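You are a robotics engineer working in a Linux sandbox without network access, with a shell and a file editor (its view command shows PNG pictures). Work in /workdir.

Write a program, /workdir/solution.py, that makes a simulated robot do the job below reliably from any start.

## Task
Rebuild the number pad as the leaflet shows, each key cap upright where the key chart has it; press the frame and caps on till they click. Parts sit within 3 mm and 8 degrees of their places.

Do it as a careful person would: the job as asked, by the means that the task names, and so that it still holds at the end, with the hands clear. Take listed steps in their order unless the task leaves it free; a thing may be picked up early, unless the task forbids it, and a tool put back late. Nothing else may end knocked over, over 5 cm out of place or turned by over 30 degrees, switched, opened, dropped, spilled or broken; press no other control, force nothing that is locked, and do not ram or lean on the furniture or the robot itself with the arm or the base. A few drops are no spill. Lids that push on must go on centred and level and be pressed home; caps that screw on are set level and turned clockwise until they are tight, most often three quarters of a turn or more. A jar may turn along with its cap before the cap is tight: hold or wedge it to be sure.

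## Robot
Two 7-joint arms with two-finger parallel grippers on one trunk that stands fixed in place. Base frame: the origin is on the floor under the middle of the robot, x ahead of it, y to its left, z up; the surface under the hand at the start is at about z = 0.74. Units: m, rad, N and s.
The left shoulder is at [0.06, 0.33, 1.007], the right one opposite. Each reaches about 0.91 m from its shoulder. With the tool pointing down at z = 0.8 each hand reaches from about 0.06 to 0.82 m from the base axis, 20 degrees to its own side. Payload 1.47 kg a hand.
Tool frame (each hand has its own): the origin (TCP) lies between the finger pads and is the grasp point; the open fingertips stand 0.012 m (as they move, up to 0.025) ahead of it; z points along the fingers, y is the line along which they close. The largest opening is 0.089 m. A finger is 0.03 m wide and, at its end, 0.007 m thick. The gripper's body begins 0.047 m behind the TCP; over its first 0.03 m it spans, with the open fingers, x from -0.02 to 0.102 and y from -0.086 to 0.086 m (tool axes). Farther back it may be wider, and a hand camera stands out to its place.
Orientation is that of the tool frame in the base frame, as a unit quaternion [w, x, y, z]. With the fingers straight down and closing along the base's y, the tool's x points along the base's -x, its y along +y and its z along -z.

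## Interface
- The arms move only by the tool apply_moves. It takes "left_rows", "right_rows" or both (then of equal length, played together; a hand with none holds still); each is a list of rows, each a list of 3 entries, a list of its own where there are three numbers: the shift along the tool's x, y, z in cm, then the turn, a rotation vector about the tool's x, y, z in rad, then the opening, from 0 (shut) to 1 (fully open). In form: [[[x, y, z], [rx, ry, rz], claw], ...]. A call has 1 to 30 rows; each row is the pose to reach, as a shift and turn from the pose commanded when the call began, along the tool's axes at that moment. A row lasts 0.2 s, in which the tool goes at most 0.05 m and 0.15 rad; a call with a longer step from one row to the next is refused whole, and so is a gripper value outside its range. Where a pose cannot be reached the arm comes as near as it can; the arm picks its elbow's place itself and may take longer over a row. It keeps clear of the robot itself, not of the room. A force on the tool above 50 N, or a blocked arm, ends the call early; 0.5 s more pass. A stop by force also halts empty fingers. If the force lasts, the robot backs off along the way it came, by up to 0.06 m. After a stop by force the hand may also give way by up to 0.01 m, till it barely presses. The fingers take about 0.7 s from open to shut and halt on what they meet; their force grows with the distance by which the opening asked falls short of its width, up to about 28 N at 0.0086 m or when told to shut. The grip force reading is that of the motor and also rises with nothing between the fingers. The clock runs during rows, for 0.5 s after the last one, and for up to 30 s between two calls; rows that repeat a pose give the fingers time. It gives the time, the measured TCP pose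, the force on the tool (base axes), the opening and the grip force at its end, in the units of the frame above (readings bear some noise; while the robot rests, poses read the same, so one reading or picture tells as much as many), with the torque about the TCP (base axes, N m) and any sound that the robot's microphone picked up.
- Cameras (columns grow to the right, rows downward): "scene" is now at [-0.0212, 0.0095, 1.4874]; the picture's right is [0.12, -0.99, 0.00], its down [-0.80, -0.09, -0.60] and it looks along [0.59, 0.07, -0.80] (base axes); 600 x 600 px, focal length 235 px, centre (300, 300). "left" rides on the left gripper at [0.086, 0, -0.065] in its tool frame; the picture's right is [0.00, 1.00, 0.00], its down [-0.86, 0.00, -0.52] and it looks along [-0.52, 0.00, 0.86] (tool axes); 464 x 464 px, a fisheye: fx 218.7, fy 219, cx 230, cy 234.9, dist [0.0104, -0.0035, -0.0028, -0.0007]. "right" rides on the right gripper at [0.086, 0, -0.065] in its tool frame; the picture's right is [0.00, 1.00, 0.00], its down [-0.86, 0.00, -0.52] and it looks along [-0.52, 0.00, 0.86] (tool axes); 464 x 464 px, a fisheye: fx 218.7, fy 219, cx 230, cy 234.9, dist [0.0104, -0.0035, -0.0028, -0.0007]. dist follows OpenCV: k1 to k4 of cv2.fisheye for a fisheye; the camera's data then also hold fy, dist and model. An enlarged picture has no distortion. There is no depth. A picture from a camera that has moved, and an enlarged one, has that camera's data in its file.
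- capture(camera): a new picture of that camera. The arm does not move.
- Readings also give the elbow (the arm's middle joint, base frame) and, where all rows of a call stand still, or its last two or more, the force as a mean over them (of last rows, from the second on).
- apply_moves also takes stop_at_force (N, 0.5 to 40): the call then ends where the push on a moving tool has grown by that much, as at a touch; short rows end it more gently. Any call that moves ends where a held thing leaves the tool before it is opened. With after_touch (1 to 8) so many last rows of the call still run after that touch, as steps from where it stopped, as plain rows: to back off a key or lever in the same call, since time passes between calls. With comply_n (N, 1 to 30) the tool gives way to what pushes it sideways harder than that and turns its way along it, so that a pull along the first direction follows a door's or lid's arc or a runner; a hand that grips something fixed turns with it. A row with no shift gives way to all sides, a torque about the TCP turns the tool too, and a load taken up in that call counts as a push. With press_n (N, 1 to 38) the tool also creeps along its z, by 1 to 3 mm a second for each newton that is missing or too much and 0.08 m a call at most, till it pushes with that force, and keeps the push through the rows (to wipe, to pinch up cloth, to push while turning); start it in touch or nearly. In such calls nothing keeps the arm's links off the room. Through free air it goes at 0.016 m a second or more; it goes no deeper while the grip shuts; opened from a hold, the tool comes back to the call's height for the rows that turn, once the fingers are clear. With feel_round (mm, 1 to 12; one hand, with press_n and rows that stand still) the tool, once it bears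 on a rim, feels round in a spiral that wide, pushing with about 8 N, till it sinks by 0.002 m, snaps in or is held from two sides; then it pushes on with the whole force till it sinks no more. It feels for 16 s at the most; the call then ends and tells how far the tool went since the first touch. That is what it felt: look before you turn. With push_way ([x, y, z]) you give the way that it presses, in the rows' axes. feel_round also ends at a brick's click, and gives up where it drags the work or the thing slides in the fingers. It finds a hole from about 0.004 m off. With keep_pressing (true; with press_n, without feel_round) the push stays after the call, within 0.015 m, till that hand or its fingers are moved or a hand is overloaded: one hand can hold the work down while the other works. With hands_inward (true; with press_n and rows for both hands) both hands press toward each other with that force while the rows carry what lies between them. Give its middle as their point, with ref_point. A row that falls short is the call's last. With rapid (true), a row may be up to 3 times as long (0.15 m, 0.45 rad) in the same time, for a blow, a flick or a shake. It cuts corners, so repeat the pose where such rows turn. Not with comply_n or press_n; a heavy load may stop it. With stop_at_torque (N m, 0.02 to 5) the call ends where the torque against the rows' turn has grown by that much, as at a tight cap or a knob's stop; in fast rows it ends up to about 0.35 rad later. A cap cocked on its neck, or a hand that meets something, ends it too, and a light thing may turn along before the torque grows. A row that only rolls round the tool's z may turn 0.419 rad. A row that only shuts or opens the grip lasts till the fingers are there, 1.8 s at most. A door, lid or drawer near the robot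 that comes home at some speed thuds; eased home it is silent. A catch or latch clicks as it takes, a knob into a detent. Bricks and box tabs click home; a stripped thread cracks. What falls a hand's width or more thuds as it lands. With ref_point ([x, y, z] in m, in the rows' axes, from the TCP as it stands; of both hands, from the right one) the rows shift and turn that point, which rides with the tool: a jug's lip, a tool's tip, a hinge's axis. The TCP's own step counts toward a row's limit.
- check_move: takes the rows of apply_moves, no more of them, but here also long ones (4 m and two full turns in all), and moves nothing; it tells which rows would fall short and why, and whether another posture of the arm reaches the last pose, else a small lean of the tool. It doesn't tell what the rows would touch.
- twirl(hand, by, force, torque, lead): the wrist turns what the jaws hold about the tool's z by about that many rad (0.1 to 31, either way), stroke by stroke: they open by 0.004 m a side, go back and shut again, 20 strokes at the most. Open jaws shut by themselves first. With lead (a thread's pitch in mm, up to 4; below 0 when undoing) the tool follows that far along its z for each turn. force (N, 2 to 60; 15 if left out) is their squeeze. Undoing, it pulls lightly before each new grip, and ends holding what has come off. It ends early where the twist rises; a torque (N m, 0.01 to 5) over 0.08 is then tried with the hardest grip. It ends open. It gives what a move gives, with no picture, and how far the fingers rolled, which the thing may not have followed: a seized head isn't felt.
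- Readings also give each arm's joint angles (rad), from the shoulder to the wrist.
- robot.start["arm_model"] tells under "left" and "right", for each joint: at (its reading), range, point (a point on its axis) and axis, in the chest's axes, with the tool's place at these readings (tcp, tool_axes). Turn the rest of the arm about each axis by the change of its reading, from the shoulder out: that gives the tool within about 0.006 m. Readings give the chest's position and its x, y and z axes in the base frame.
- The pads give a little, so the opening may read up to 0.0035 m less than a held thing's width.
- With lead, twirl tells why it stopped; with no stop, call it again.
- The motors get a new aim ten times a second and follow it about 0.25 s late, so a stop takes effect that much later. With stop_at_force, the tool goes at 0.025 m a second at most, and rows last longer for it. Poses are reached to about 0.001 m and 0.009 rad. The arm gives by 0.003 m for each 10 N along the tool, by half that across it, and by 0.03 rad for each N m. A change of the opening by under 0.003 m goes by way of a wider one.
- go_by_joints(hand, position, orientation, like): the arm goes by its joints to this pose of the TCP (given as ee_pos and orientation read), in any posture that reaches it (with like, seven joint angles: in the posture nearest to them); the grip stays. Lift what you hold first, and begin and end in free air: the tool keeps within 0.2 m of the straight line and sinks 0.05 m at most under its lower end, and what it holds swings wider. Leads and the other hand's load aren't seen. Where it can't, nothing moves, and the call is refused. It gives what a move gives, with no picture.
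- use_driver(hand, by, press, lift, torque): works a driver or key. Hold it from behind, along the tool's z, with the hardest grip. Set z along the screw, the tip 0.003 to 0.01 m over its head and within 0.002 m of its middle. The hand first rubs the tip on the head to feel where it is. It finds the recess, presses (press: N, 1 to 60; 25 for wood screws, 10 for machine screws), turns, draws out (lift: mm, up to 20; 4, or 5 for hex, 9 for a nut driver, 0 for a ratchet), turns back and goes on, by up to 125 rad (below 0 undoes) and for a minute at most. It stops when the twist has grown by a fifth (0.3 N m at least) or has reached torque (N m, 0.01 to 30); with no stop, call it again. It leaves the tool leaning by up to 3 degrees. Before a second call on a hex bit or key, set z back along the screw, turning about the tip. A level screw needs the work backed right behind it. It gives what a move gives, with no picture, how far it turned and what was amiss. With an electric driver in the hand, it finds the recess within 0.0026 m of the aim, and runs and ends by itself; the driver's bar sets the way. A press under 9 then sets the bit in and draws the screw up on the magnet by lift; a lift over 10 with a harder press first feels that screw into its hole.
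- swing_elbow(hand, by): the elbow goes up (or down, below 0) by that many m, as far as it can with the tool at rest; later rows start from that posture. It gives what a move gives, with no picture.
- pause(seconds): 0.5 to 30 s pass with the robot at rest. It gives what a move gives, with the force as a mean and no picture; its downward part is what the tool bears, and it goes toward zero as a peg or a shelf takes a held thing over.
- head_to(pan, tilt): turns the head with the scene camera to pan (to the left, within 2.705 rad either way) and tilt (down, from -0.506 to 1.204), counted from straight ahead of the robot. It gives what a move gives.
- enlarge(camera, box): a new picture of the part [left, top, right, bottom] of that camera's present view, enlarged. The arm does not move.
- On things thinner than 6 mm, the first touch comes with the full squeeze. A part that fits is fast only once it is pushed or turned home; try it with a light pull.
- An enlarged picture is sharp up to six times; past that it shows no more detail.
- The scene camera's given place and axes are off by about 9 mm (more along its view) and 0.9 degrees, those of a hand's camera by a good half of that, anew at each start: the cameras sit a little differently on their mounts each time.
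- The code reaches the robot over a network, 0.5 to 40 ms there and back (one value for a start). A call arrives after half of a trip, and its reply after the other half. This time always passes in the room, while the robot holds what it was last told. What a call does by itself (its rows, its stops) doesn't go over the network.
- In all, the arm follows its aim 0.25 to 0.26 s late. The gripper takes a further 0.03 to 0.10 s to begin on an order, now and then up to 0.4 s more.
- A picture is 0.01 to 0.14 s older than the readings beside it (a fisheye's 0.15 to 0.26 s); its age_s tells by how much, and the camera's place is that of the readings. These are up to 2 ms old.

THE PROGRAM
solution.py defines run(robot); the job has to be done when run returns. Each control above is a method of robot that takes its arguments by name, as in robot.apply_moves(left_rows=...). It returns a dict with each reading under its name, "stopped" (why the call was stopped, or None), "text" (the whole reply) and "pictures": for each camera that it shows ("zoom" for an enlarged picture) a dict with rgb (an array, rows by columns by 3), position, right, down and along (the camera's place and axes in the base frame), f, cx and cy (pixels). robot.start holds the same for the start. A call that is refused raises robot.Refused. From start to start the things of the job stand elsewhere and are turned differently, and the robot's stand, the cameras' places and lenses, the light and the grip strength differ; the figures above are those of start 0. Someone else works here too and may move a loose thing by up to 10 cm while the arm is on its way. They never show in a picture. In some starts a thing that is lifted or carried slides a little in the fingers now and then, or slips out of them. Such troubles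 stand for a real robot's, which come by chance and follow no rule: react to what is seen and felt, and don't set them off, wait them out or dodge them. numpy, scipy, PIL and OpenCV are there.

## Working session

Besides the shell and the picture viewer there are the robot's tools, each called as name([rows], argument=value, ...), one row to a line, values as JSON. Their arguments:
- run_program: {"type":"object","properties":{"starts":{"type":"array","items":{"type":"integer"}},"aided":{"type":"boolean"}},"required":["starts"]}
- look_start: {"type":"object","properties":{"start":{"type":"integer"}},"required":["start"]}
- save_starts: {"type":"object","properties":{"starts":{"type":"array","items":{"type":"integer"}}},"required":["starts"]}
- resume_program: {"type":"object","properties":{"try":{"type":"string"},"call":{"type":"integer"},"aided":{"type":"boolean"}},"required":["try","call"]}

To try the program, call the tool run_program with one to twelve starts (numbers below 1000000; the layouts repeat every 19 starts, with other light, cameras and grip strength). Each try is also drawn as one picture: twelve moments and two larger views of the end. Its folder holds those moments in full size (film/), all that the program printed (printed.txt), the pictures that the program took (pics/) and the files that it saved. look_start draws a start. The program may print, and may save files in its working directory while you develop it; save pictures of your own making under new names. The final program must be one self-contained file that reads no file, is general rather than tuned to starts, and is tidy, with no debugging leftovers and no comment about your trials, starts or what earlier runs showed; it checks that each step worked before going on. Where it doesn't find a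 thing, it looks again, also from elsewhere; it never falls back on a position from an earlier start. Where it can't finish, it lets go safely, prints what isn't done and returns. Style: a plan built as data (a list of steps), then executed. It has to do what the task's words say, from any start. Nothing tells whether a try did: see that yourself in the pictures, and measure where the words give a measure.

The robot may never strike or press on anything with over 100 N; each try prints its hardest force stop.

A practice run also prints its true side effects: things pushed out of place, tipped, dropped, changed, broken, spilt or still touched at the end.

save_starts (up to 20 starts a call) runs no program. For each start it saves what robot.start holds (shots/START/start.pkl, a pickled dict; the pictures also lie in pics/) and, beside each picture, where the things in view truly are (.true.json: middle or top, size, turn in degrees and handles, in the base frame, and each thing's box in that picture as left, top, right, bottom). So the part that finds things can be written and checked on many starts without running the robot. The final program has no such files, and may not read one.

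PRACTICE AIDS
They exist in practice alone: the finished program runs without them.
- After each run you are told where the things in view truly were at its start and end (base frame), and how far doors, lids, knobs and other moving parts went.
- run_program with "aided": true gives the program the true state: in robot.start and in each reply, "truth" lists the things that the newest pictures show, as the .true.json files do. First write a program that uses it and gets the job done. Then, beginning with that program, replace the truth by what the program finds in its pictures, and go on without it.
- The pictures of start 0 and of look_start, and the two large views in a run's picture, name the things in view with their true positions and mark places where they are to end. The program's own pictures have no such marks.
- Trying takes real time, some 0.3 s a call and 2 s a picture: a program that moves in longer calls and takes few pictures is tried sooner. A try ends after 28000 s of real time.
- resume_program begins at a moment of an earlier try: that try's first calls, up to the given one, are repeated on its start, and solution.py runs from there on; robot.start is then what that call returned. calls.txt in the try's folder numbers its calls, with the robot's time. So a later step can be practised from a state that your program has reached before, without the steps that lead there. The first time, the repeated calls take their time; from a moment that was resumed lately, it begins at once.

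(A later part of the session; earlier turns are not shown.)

run_program(starts=[92,93,94,95,96,97,98,99,100,101], aided=false)

```text
start 92: the program ran to its end; ended at 920 s after 751 calls; force stops 0; side effects: none; picture: runs/037_start92/film.png
truly, at the start (base frame, m): keypad case middle [0.583, 0.052, 0.753], turned -98.0 degrees; switch board middle [0.612, 0.194, 0.746], turned -84.0 degrees; top frame middle [0.439, 0.317, 0.752], turned 77.0 degrees; key cap middle [0.662, -0.202, 0.746], turned -140.0 degrees; key cap middle [0.587, -0.187, 0.746], turned -140.0 degrees; key cap middle [0.63, -0.142, 0.746], turned -136.0 degrees; key cap middle [0.485, -0.122, 0.746], turned 81.0 degrees; key cap middle [0.581, -0.032, 0.746], turned -60.0 degrees; key cap middle [0.632, -0.093, 0.746], turned 139.0 degrees; key cap middle [0.729, -0.044, 0.746], turned -159.0 degrees; key cap middle [0.712, -0.091, 0.746], turned -163.0 degrees; key cap middle [0.672, -0.148, 0.746], turned 115.0 degrees; key cap middle [0.389, -0.143, 0.746], turned 98.0 degrees; key cap middle [0.453, 0.035, 0.746], turned 172.0 degrees; key cap middle [0.518, -0.057, 0.746], turned -39.0 degrees; key cap middle [0.651, -0.304, 0.746], turned -78.0 degrees
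truly, at the end (base frame, m): keypad case middle [0.586, 0.063, 0.753], turned -97.0 degrees; switch board middle [0.586, 0.063, 0.763], turned -97.0 degrees; top frame middle [0.586, 0.063, 0.771], turned -97.0 degrees; key cap middle [0.646, 0.075, 0.778], turned -97.0 degrees; key cap middle [0.643, 0.056, 0.778], turned -97.0 degrees; key cap middle [0.641, 0.036, 0.778], turned -97.0 degrees; key cap middle [0.617, 0.079, 0.778], turned -97.0 degrees; key cap middle [0.614, 0.06, 0.778], turned -97.0 degrees; key cap middle [0.612, 0.04, 0.778], turned -98.0 degrees; key cap middle [0.587, 0.083, 0.778], turned -97.0 degrees; key cap middle [0.585, 0.063, 0.778], turned -97.0 degrees; key cap middle [0.582, 0.044, 0.778], turned -97.0 degrees; key cap middle [0.558, 0.086, 0.778], turned -97.0 degrees; key cap middle [0.556, 0.067, 0.778], turned -97.0 degrees; key cap middle [0.553, 0.048, 0.778], turned -97.0 degrees; key cap middle [0.526, 0.071, 0.778], turned -97.0 degrees
The number pad is rebuilt.

start 93: the program ran to its end; ended at 1333 s after 1002 calls; force stops 0; side effects: none; picture: runs/037_start93/film.png
truly, at the start (base frame, m): keypad case middle [0.687, 0.015, 0.753], turned -88.0 degrees; switch board middle [0.693, 0.113, 0.746], turned -88.0 degrees; top frame middle [0.706, 0.223, 0.752], turned -92.0 degrees; key cap middle [0.818, -0.267, 0.746], turned 77.0 degrees; key cap middle [0.729, -0.212, 0.746], turned 135.0 degrees; key cap middle [0.823, 0.034, 0.746], turned 170.0 degrees; key cap middle [0.6, -0.066, 0.746], turned -51.0 degrees; key cap middle [0.663, -0.289, 0.746], turned 47.0 degrees; key cap middle [0.586, -0.11, 0.746], turned 90.0 degrees; key cap middle [0.745, -0.091, 0.746], turned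 -80.0 degrees; key cap middle [0.585, -0.182, 0.746], turned 74.0 degrees; key cap middle [0.739, -0.131, 0.746], turned 69.0 degrees; key cap middle [0.639, -0.066, 0.746], turned -8.0 degrees; key cap middle [0.538, -0.004, 0.746], turned 114.0 degrees; key cap middle [0.812, -0.08, 0.746], turned -46.0 degrees; key cap middle [0.66, -0.182, 0.746], turned 127.0 degrees
truly, at the end (base frame, m): keypad case middle [0.62, 0.001, 0.753], turned -90.0 degrees; switch board middle [0.62, 0.001, 0.763], turned -90.0 degrees; top frame middle [0.62, 0.001, 0.771], turned -90.0 degrees; key cap middle [0.678, 0.021, 0.778], turned -89.0 degrees; key cap middle [0.678, 0.001, 0.778], turned -89.0 degrees; key cap middle [0.678, -0.018, 0.778], turned -90.0 degrees; key cap middle [0.649, 0.021, 0.778], turned -90.0 degrees; key cap middle [0.649, 0.001, 0.778], turned -90.0 degrees; key cap middle [0.649, -0.018, 0.778], turned -90.0 degrees; key cap middle [0.619, 0.021, 0.778], turned -90.0 degrees; key cap middle [0.619, 0.001, 0.778], turned -90.0 degrees; key cap middle [0.619, -0.018, 0.778], turned -89.0 degrees; key cap middle [0.59, 0.021, 0.778], turned -89.0 degrees; key cap middle [0.59, 0.001, 0.778], turned -90.0 degrees; key cap middle [0.59, -0.018, 0.778], turned -90.0 degrees; key cap middle [0.56, 0.001, 0.778], turned -90.0 degrees
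Trouble while trying to set the switch board on the case's pegs: the case cannot be brought within reach.
The number pad is rebuilt.

start 94: the program ran to its end; ended at 977 s after 817 calls; force stops 0; side effects: none; picture: runs/037_start94/film.png
truly, at the start (base frame, m): keypad case middle [0.425, 0.132, 0.753], turned -163.0 degrees; switch board middle [0.611, 0.122, 0.746], turned -99.0 degrees; top frame middle [0.483, 0.32, 0.752], turned 81.0 degrees; key cap middle [0.458, -0.17, 0.746], turned 15.0 degrees; key cap middle [0.547, -0.031, 0.746], turned -7.0 degrees; key cap middle [0.546, -0.218, 0.746], turned -145.0 degrees; key cap middle [0.609, -0.013, 0.746], turned -102.0 degrees; key cap middle [0.537, 0.05, 0.746], turned -158.0 degrees; key cap middle [0.743, 0.112, 0.746], turned 6.0 degrees; key cap middle [0.657, -0.075, 0.746], turned 97.0 degrees; key cap middle [0.572, -0.126, 0.746], turned -1.0 degrees; key cap middle [0.645, -0.118, 0.746], turned 73.0 degrees; key cap middle [0.696, -0.263, 0.746], turned -50.0 degrees; key cap middle [0.673, 0.232, 0.746], turned -153.0 degrees; key cap middle [0.679, -0.01, 0.746], turned -115.0 degrees; key cap middle [0.605, -0.161, 0.746], turned 88.0 degrees
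truly, at the end (base frame, m): keypad case middle [0.425, 0.132, 0.753], turned -163.0 degrees; switch board middle [0.425, 0.131, 0.763], turned -163.0 degrees; top frame middle [0.425, 0.132, 0.771], turned -163.0 degrees; key cap middle [0.461, 0.082, 0.778], turned -162.0 degrees; key cap middle [0.442, 0.076, 0.778], turned -162.0 degrees; key cap middle [0.424, 0.07, 0.778], turned -162.0 degrees; key cap middle [0.452, 0.11, 0.778], turned -163.0 degrees; key cap middle [0.433, 0.104, 0.778], turned -163.0 degrees; key cap middle [0.415, 0.098, 0.778], turned -163.0 degrees; key cap middle [0.443, 0.138, 0.778], turned -162.0 degrees; key cap middle [0.424, 0.132, 0.778], turned -163.0 degrees; key cap middle [0.406, 0.127, 0.778], turned -162.0 degrees; key cap middle [0.434, 0.166, 0.778], turned -163.0 degrees; key cap middle [0.416, 0.161, 0.778], turned -163.0 degrees; key cap middle [0.397, 0.155, 0.778], turned -162.0 degrees; key cap middle [0.407, 0.189, 0.778], turned -163.0 degrees
Trouble while trying to press on the cap ENTER: ENTER is not where it was.
The number pad is rebuilt.

start 95: the program ran to its end; ended at 1101 s after 703 calls; force stops 0; side effects: none; picture: runs/037_start95/film.png
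truly, at the start (base frame, m): keypad case middle [0.614, 0.051, 0.753], turned -101.0 degrees; switch board middle [0.631, 0.184, 0.746], turned -85.0 degrees; top frame middle [0.549, 0.303, 0.752], turned 105.0 degrees; key cap middle [0.631, -0.082, 0.746], turned -151.0 degrees; key cap middle [0.376, 0.048, 0.746], turned -123.0 degrees; key cap middle [0.729, -0.062, 0.746], turned 35.0 degrees; key cap middle [0.441, -0.023, 0.746], turned 64.0 degrees; key cap middle [0.581, -0.043, 0.746], turned -78.0 degrees; key cap middle [0.746, 0.159, 0.746], turned 175.0 degrees; key cap middle [0.448, -0.167, 0.746], turned 141.0 degrees; key cap middle [0.701, -0.127, 0.746], turned -107.0 degrees; key cap middle [0.519, -0.158, 0.746], turned 81.0 degrees; key cap middle [0.684, -0.185, 0.746], turned 37.0 degrees; key cap middle [0.444, 0.059, 0.746], turned -155.0 degrees; key cap middle [0.467, 0.178, 0.746], turned -4.0 degrees; key cap middle [0.584, -0.123, 0.746], turned 78.0 degrees
truly, at the end (base frame, m): keypad case middle [0.607, 0.039, 0.753], turned -104.0 degrees; switch board middle [0.607, 0.039, 0.763], turned -104.0 degrees; top frame middle [0.607, 0.039, 0.771], turned -104.0 degrees; key cap middle [0.668, 0.044, 0.778], turned -103.0 degrees; key cap middle [0.663, 0.025, 0.778], turned -99.0 degrees; key cap middle [0.806, -0.077, 0.746], turned 36.0 degrees; key cap middle [0.441, -0.023, 0.746], turned 64.0 degrees; key cap middle [0.581, -0.043, 0.746], turned -78.0 degrees; key cap middle [0.746, 0.159, 0.746], turned 175.0 degrees; key cap middle [0.448, -0.167, 0.746], turned 141.0 degrees; key cap middle [0.701, -0.127, 0.746], turned -107.0 degrees; key cap middle [0.519, -0.158, 0.746], turned 81.0 degrees; key cap middle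 [0.684, -0.185, 0.746], turned 37.0 degrees; key cap middle [0.444, 0.059, 0.746], turned -155.0 degrees; key cap middle [0.467, 0.178, 0.746], turned -4.0 degrees; key cap middle [0.584, -0.123, 0.746], turned 78.0 degrees
Trouble while trying to press on the cap 9: 9 is not where it was.
Trouble while trying to press on the cap 9: no hand can get at 9 where it lies.
Trouble while trying to press on the cap 9: nothing is seen of 9.
Trouble while trying to press on the cap 9: nothing is seen of 9.
Trouble while trying to press on the cap 9: nothing is seen of 9.
Trouble while trying to press on the cap 9: nothing is seen of 9.
Trouble while trying to press on the cap 9: nothing is seen of 9.
Trouble while trying to press on the cap 9: nothing is seen of 9.
Not done: press on the cap 9; press on the cap 4; press on the cap 5; press on the cap 6; press on the cap 1; press on the cap 2; press on the cap 3; press on the cap 0; press on the cap +; press on the cap DEL; press on the cap ENTER; check the finished pad.

start 96: the program ran to its end; ended at 1028 s after 838 calls; force stops 0; side effects: none; picture: runs/037_start96/film.png
truly, at the start (base frame, m): keypad case middle [0.475, -0.213, 0.753], turned 104.0 degrees; switch board middle [0.532, 0.151, 0.746], turned -58.0 degrees; top frame middle [0.685, 0.314, 0.752], turned -111.0 degrees; key cap middle [0.516, -0.108, 0.746], turned 9.0 degrees; key cap middle [0.736, -0.274, 0.746], turned 155.0 degrees; key cap middle [0.571, 0.013, 0.746], turned 174.0 degrees; key cap middle [0.744, -0.08, 0.746], turned 145.0 degrees; key cap middle [0.779, 0.065, 0.746], turned -160.0 degrees; key cap middle [0.709, -0.23, 0.746], turned -79.0 degrees; key cap middle [0.733, 0.191, 0.746], turned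 -144.0 degrees; key cap middle [0.62, -0.171, 0.746], turned -113.0 degrees; key cap middle [0.73, 0.055, 0.746], turned 144.0 degrees; key cap middle [0.537, -0.022, 0.746], turned 82.0 degrees; key cap middle [0.584, -0.03, 0.746], turned -90.0 degrees; key cap middle [0.644, 0.031, 0.746], turned 74.0 degrees; key chart middle [0.888, -0.255, 0.873], turned -100.0 degrees
truly, at the end (base frame, m): keypad case middle [0.469, -0.211, 0.753], turned 102.0 degrees; switch board middle [0.469, -0.211, 0.763], turned 102.0 degrees; top frame middle [0.469, -0.211, 0.771], turned 102.0 degrees; key cap middle [0.416, -0.243, 0.778], turned 102.0 degrees; key cap middle [0.412, -0.224, 0.778], turned 102.0 degrees; key cap middle [0.408, -0.204, 0.778], turned 103.0 degrees; key cap middle [0.445, -0.236, 0.778], turned 102.0 degrees; key cap middle [0.441, -0.217, 0.778], turned 102.0 degrees; key cap middle [0.437, -0.198, 0.778], turned 102.0 degrees; key cap middle [0.474, -0.23, 0.778], turned 102.0 degrees; key cap middle [0.47, -0.211, 0.778], turned 102.0 degrees; key cap middle [0.466, -0.192, 0.778], turned 102.0 degrees; key cap middle [0.503, -0.224, 0.778], turned 103.0 degrees; key cap middle [0.499, -0.205, 0.778], turned 102.0 degrees; key cap middle [0.494, -0.186, 0.778], turned 102.0 degrees; key cap middle [0.527, -0.198, 0.778], turned 102.0 degrees
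Trouble while trying to press on the cap +: + is not where it was.
The number pad is rebuilt.

start 97: the program ran to its end; ended at 862 s after 712 calls; force stops 0; side effects: none; picture: runs/037_start97/film.png
truly, at the start (base frame, m): keypad case middle [0.653, -0.051, 0.753], turned -106.0 degrees; switch board middle [0.566, 0.069, 0.746], turned -86.0 degrees; top frame middle [0.65, 0.175, 0.752], turned -93.0 degrees; key cap middle [0.5, -0.12, 0.746], turned 164.0 degrees; key cap middle [0.523, -0.225, 0.746], turned 134.0 degrees; key cap middle [0.475, -0.181, 0.746], turned 180.0 degrees; key cap middle [0.665, -0.263, 0.746], turned 91.0 degrees; key cap middle [0.408, -0.077, 0.746], turned -46.0 degrees; key cap middle [0.488, -0.349, 0.746], turned -75.0 degrees; key cap middle [0.606, -0.207, 0.746], turned 43.0 degrees; key cap middle [0.433, -0.313, 0.746], turned -15.0 degrees; key cap middle [0.58, -0.354, 0.746], turned 67.0 degrees; key cap middle [0.449, -0.231, 0.746], turned 37.0 degrees; key cap middle [0.677, -0.181, 0.746], turned 21.0 degrees; key cap middle [0.476, -0.075, 0.746], turned -32.0 degrees; key cap middle [0.374, -0.282, 0.746], turned -84.0 degrees
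truly, at the end (base frame, m): keypad case middle [0.64, -0.05, 0.753], turned -106.0 degrees; switch board middle [0.64, -0.05, 0.763], turned -106.0 degrees; top frame middle [0.64, -0.05, 0.771], turned -106.0 degrees; key cap middle [0.701, -0.048, 0.778], turned -106.0 degrees; key cap middle [0.695, -0.066, 0.778], turned -109.0 degrees; key cap middle [0.69, -0.085, 0.778], turned -106.0 degrees; key cap middle [0.673, -0.039, 0.778], turned -106.0 degrees; key cap middle [0.667, -0.058, 0.778], turned -106.0 degrees; key cap middle [0.662, -0.077, 0.778], turned -106.0 degrees; key cap middle [0.644, -0.031, 0.778], turned -106.0 degrees; key cap middle [0.639, -0.05, 0.778], turned -106.0 degrees; key cap middle [0.633, -0.069, 0.778], turned -106.0 degrees; key cap middle [0.616, -0.023, 0.778], turned -106.0 degrees; key cap middle [0.61, -0.042, 0.778], turned -106.0 degrees; key cap middle [0.605, -0.06, 0.778], turned -106.0 degrees; key cap middle [0.582, -0.034, 0.778], turned -106.0 degrees
The number pad is rebuilt.

start 98: the program ran to its end; ended at 1571 s after 1156 calls; force stops 0; side effects: none; picture: runs/037_start98/film.png
truly, at the start (base frame, m): keypad case middle [0.597, 0.053, 0.753], turned -94.0 degrees; switch board middle [0.698, 0.174, 0.746], turned -92.0 degrees; top frame middle [0.726, 0.321, 0.752], turned -87.0 degrees; key cap middle [0.653, -0.228, 0.746], turned 59.0 degrees; key cap middle [0.745, 0.061, 0.746], turned 84.0 degrees; key cap middle [0.77, -0.108, 0.746], turned 103.0 degrees; key cap middle [0.824, -0.133, 0.746], turned -165.0 degrees; key cap middle [0.807, -0.045, 0.746], turned 150.0 degrees; key cap middle [0.679, -0.109, 0.746], turned -96.0 degrees; key cap middle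 [0.532, 0.19, 0.746], turned -156.0 degrees; key cap middle [0.707, -0.155, 0.746], turned -24.0 degrees; key cap middle [0.581, -0.092, 0.746], turned 86.0 degrees; key cap middle [0.532, -0.053, 0.746], turned 83.0 degrees; key cap middle [0.815, 0.054, 0.746], turned 50.0 degrees; key cap middle [0.743, -0.051, 0.746], turned 149.0 degrees; key cap middle [0.815, 0.152, 0.746], turned 105.0 degrees
truly, at the end (base frame, m): keypad case middle [0.597, 0.053, 0.753], turned -94.0 degrees; switch board middle [0.597, 0.054, 0.763], turned -94.0 degrees; top frame middle [0.597, 0.053, 0.771], turned -94.0 degrees; key cap middle [0.656, 0.069, 0.778], turned -93.0 degrees; key cap middle [0.655, 0.05, 0.778], turned -94.0 degrees; key cap middle [0.654, 0.03, 0.778], turned -94.0 degrees; key cap middle [0.627, 0.071, 0.778], turned -93.0 degrees; key cap middle [0.626, 0.052, 0.778], turned -94.0 degrees; key cap middle [0.624, 0.032, 0.778], turned -94.0 degrees; key cap middle [0.597, 0.073, 0.778], turned -95.0 degrees; key cap middle [0.596, 0.054, 0.778], turned -94.0 degrees; key cap middle [0.595, 0.034, 0.778], turned -94.0 degrees; key cap middle [0.568, 0.075, 0.778], turned -94.0 degrees; key cap middle [0.567, 0.056, 0.778], turned -94.0 degrees; key cap middle [0.565, 0.036, 0.778], turned -94.0 degrees; key cap middle [0.537, 0.057, 0.778], turned -93.0 degrees
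Trouble while trying to press on the cap 7: stopped (left hand): the held thing left the tool; the commanded pose is now the measured one.
Trouble while trying to press on the cap +: + has slipped out of the fingers.
The number pad is rebuilt.

start 99: the program ran to its end; ended at 982 s after 804 calls; force stops 0; side effects: none; picture: runs/037_start99/film.png
truly, at the start (base frame, m): keypad case middle [0.596, -0.01, 0.753], turned -90.0 degrees; switch board middle [0.613, 0.088, 0.746], turned -91.0 degrees; top frame middle [0.521, 0.234, 0.752], turned -96.0 degrees; key cap middle [0.738, -0.017, 0.746], turned -55.0 degrees; key cap middle [0.534, -0.152, 0.746], turned -19.0 degrees; key cap middle [0.452, -0.151, 0.746], turned 111.0 degrees; key cap middle [0.675, 0.208, 0.746], turned -76.0 degrees; key cap middle [0.481, -0.248, 0.746], turned 134.0 degrees; key cap middle [0.652, -0.287, 0.746], turned 139.0 degrees; key cap middle [0.569, -0.093, 0.746], turned -7.0 degrees; key cap middle [0.473, -0.071, 0.746], turned 100.0 degrees; key cap middle [0.45, 0.008, 0.746], turned -163.0 degrees; key cap middle [0.627, -0.136, 0.746], turned 130.0 degrees; key cap middle [0.623, 0.147, 0.746], turned 161.0 degrees; key cap middle [0.565, -0.212, 0.746], turned -25.0 degrees; key cap middle [0.669, -0.115, 0.746], turned -100.0 degrees
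truly, at the end (base frame, m): keypad case middle [0.595, -0.01, 0.753], turned -90.0 degrees; switch board middle [0.596, -0.01, 0.763], turned -90.0 degrees; top frame middle [0.595, -0.01, 0.771], turned -90.0 degrees; key cap middle [0.654, 0.01, 0.778], turned -90.0 degrees; key cap middle [0.654, -0.01, 0.778], turned -90.0 degrees; key cap middle [0.654, -0.029, 0.778], turned -90.0 degrees; key cap middle [0.624, 0.01, 0.778], turned -90.0 degrees; key cap middle [0.624, -0.01, 0.778], turned -90.0 degrees; key cap middle [0.624, -0.029, 0.778], turned -90.0 degrees; key cap middle [0.595, 0.01, 0.778], turned -90.0 degrees; key cap middle [0.595, -0.01, 0.778], turned -89.0 degrees; key cap middle [0.595, -0.029, 0.778], turned -91.0 degrees; key cap middle [0.565, 0.01, 0.778], turned -90.0 degrees; key cap middle [0.565, -0.01, 0.778], turned -90.0 degrees; key cap middle [0.565, -0.029, 0.778], turned -90.0 degrees; key cap middle [0.536, -0.01, 0.778], turned -90.0 degrees
Trouble while trying to press on the cap 8: 8 is not where it was.
The number pad is rebuilt.

start 100: the program ran to its end; ended at 996 s after 788 calls; force stops 0; side effects: none; picture: runs/037_start100/film.png
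truly, at the start (base frame, m): keypad case middle [0.6, 0.05, 0.753], turned -84.0 degrees; switch board middle [0.596, 0.165, 0.746], turned -87.0 degrees; top frame middle [0.526, 0.303, 0.752], turned 112.0 degrees; key cap middle [0.711, -0.185, 0.746], turned -22.0 degrees; key cap middle [0.435, -0.012, 0.746], turned -61.0 degrees; key cap middle [0.388, -0.02, 0.746], turned -38.0 degrees; key cap middle [0.389, 0.095, 0.746], turned 169.0 degrees; key cap middle [0.615, -0.103, 0.746], turned 129.0 degrees; key cap middle [0.499, -0.098, 0.746], turned 94.0 degrees; key cap middle [0.566, -0.228, 0.746], turned -116.0 degrees; key cap middle [0.659, -0.134, 0.746], turned -117.0 degrees; key cap middle [0.464, 0.093, 0.746], turned -29.0 degrees; key cap middle [0.57, -0.132, 0.746], turned 105.0 degrees; key cap middle [0.552, -0.069, 0.746], turned 8.0 degrees; key cap middle [0.633, -0.049, 0.746], turned 88.0 degrees; key cap middle [0.687, 0.273, 0.746], turned -149.0 degrees
truly, at the end (base frame, m): keypad case middle [0.6, 0.05, 0.753], turned -84.0 degrees; switch board middle [0.6, 0.05, 0.763], turned -84.0 degrees; top frame middle [0.6, 0.05, 0.771], turned -84.0 degrees; key cap middle [0.656, 0.075, 0.778], turned -82.0 degrees; key cap middle [0.658, 0.056, 0.778], turned -84.0 degrees; key cap middle [0.66, 0.036, 0.778], turned -84.0 degrees; key cap middle [0.626, 0.072, 0.778], turned -84.0 degrees; key cap middle [0.628, 0.053, 0.778], turned -84.0 degrees; key cap middle [0.63, 0.033, 0.778], turned -84.0 degrees; key cap middle [0.597, 0.069, 0.778], turned -84.0 degrees; key cap middle [0.599, 0.05, 0.778], turned -84.0 degrees; key cap middle [0.601, 0.03, 0.778], turned -84.0 degrees; key cap middle [0.568, 0.066, 0.778],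 turned -84.0 degrees; key cap middle [0.57, 0.046, 0.778], turned -84.0 degrees; key cap middle [0.572, 0.027, 0.778], turned -84.0 degrees; key cap middle [0.54, 0.043, 0.778], turned -84.0 degrees
Trouble while trying to press on the cap 7: 7 is not where it was.
The number pad is rebuilt.

start 101: the program ran to its end; ended at 898 s after 766 calls; force stops 0; side effects: none; picture: runs/037_start101/film.png
truly, at the start (base frame, m): keypad case middle [0.657, 0.009, 0.753], turned -98.0 degrees; switch board middle [0.67, 0.12, 0.746], turned -84.0 degrees; top frame middle [0.641, 0.239, 0.752], turned -87.0 degrees; key cap middle [0.526, -0.031, 0.746], turned 48.0 degrees; key cap middle [0.642, -0.18, 0.746], turned -95.0 degrees; key cap middle [0.461, 0.067, 0.746], turned -68.0 degrees; key cap middle [0.42, -0.105, 0.746], turned -17.0 degrees; key cap middle [0.487, -0.193, 0.746], turned -9.0 degrees; key cap middle [0.475, 0.104, 0.746], turned -2.0 degrees; key cap middle [0.76, -0.087, 0.746], turned -178.0 degrees; key cap middle [0.532, 0.06, 0.746], turned -7.0 degrees; key cap middle [0.593, -0.082, 0.746], turned 148.0 degrees; key cap middle [0.541, -0.123, 0.746], turned 107.0 degrees; key cap middle [0.693, -0.087, 0.746], turned -91.0 degrees; key cap middle [0.582, -0.246, 0.746], turned 67.0 degrees; key cap middle [0.493, -0.293, 0.746], turned 4.0 degrees
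truly, at the end (base frame, m): keypad case middle [0.62, 0.01, 0.753], turned -97.0 degrees; switch board middle [0.62, 0.011, 0.763], turned -98.0 degrees; top frame middle [0.62, 0.01, 0.771], turned -97.0 degrees; key cap middle [0.68, 0.022, 0.778], turned -98.0 degrees; key cap middle [0.677, 0.003, 0.778], turned -97.0 degrees; key cap middle [0.675, -0.016, 0.778], turned -97.0 degrees; key cap middle [0.65, 0.026, 0.778], turned -98.0 degrees; key cap middle [0.648, 0.007, 0.778], turned -98.0 degrees; key cap middle [0.645, -0.013, 0.778], turned -97.0 degrees; key cap middle [0.621, 0.03, 0.778], turned -98.0 degrees; key cap middle [0.619, 0.011, 0.778], turned -98.0 degrees; key cap middle [0.616, -0.009, 0.778], turned -98.0 degrees; key cap middle [0.592, 0.034, 0.778], turned -96.0 degrees; key cap middle [0.589, 0.015, 0.778], turned -97.0 degrees; key cap middle [0.587, -0.005, 0.778], turned -97.0 degrees; key cap middle [0.56, 0.018, 0.778], turned -97.0 degrees
The number pad is rebuilt.
```

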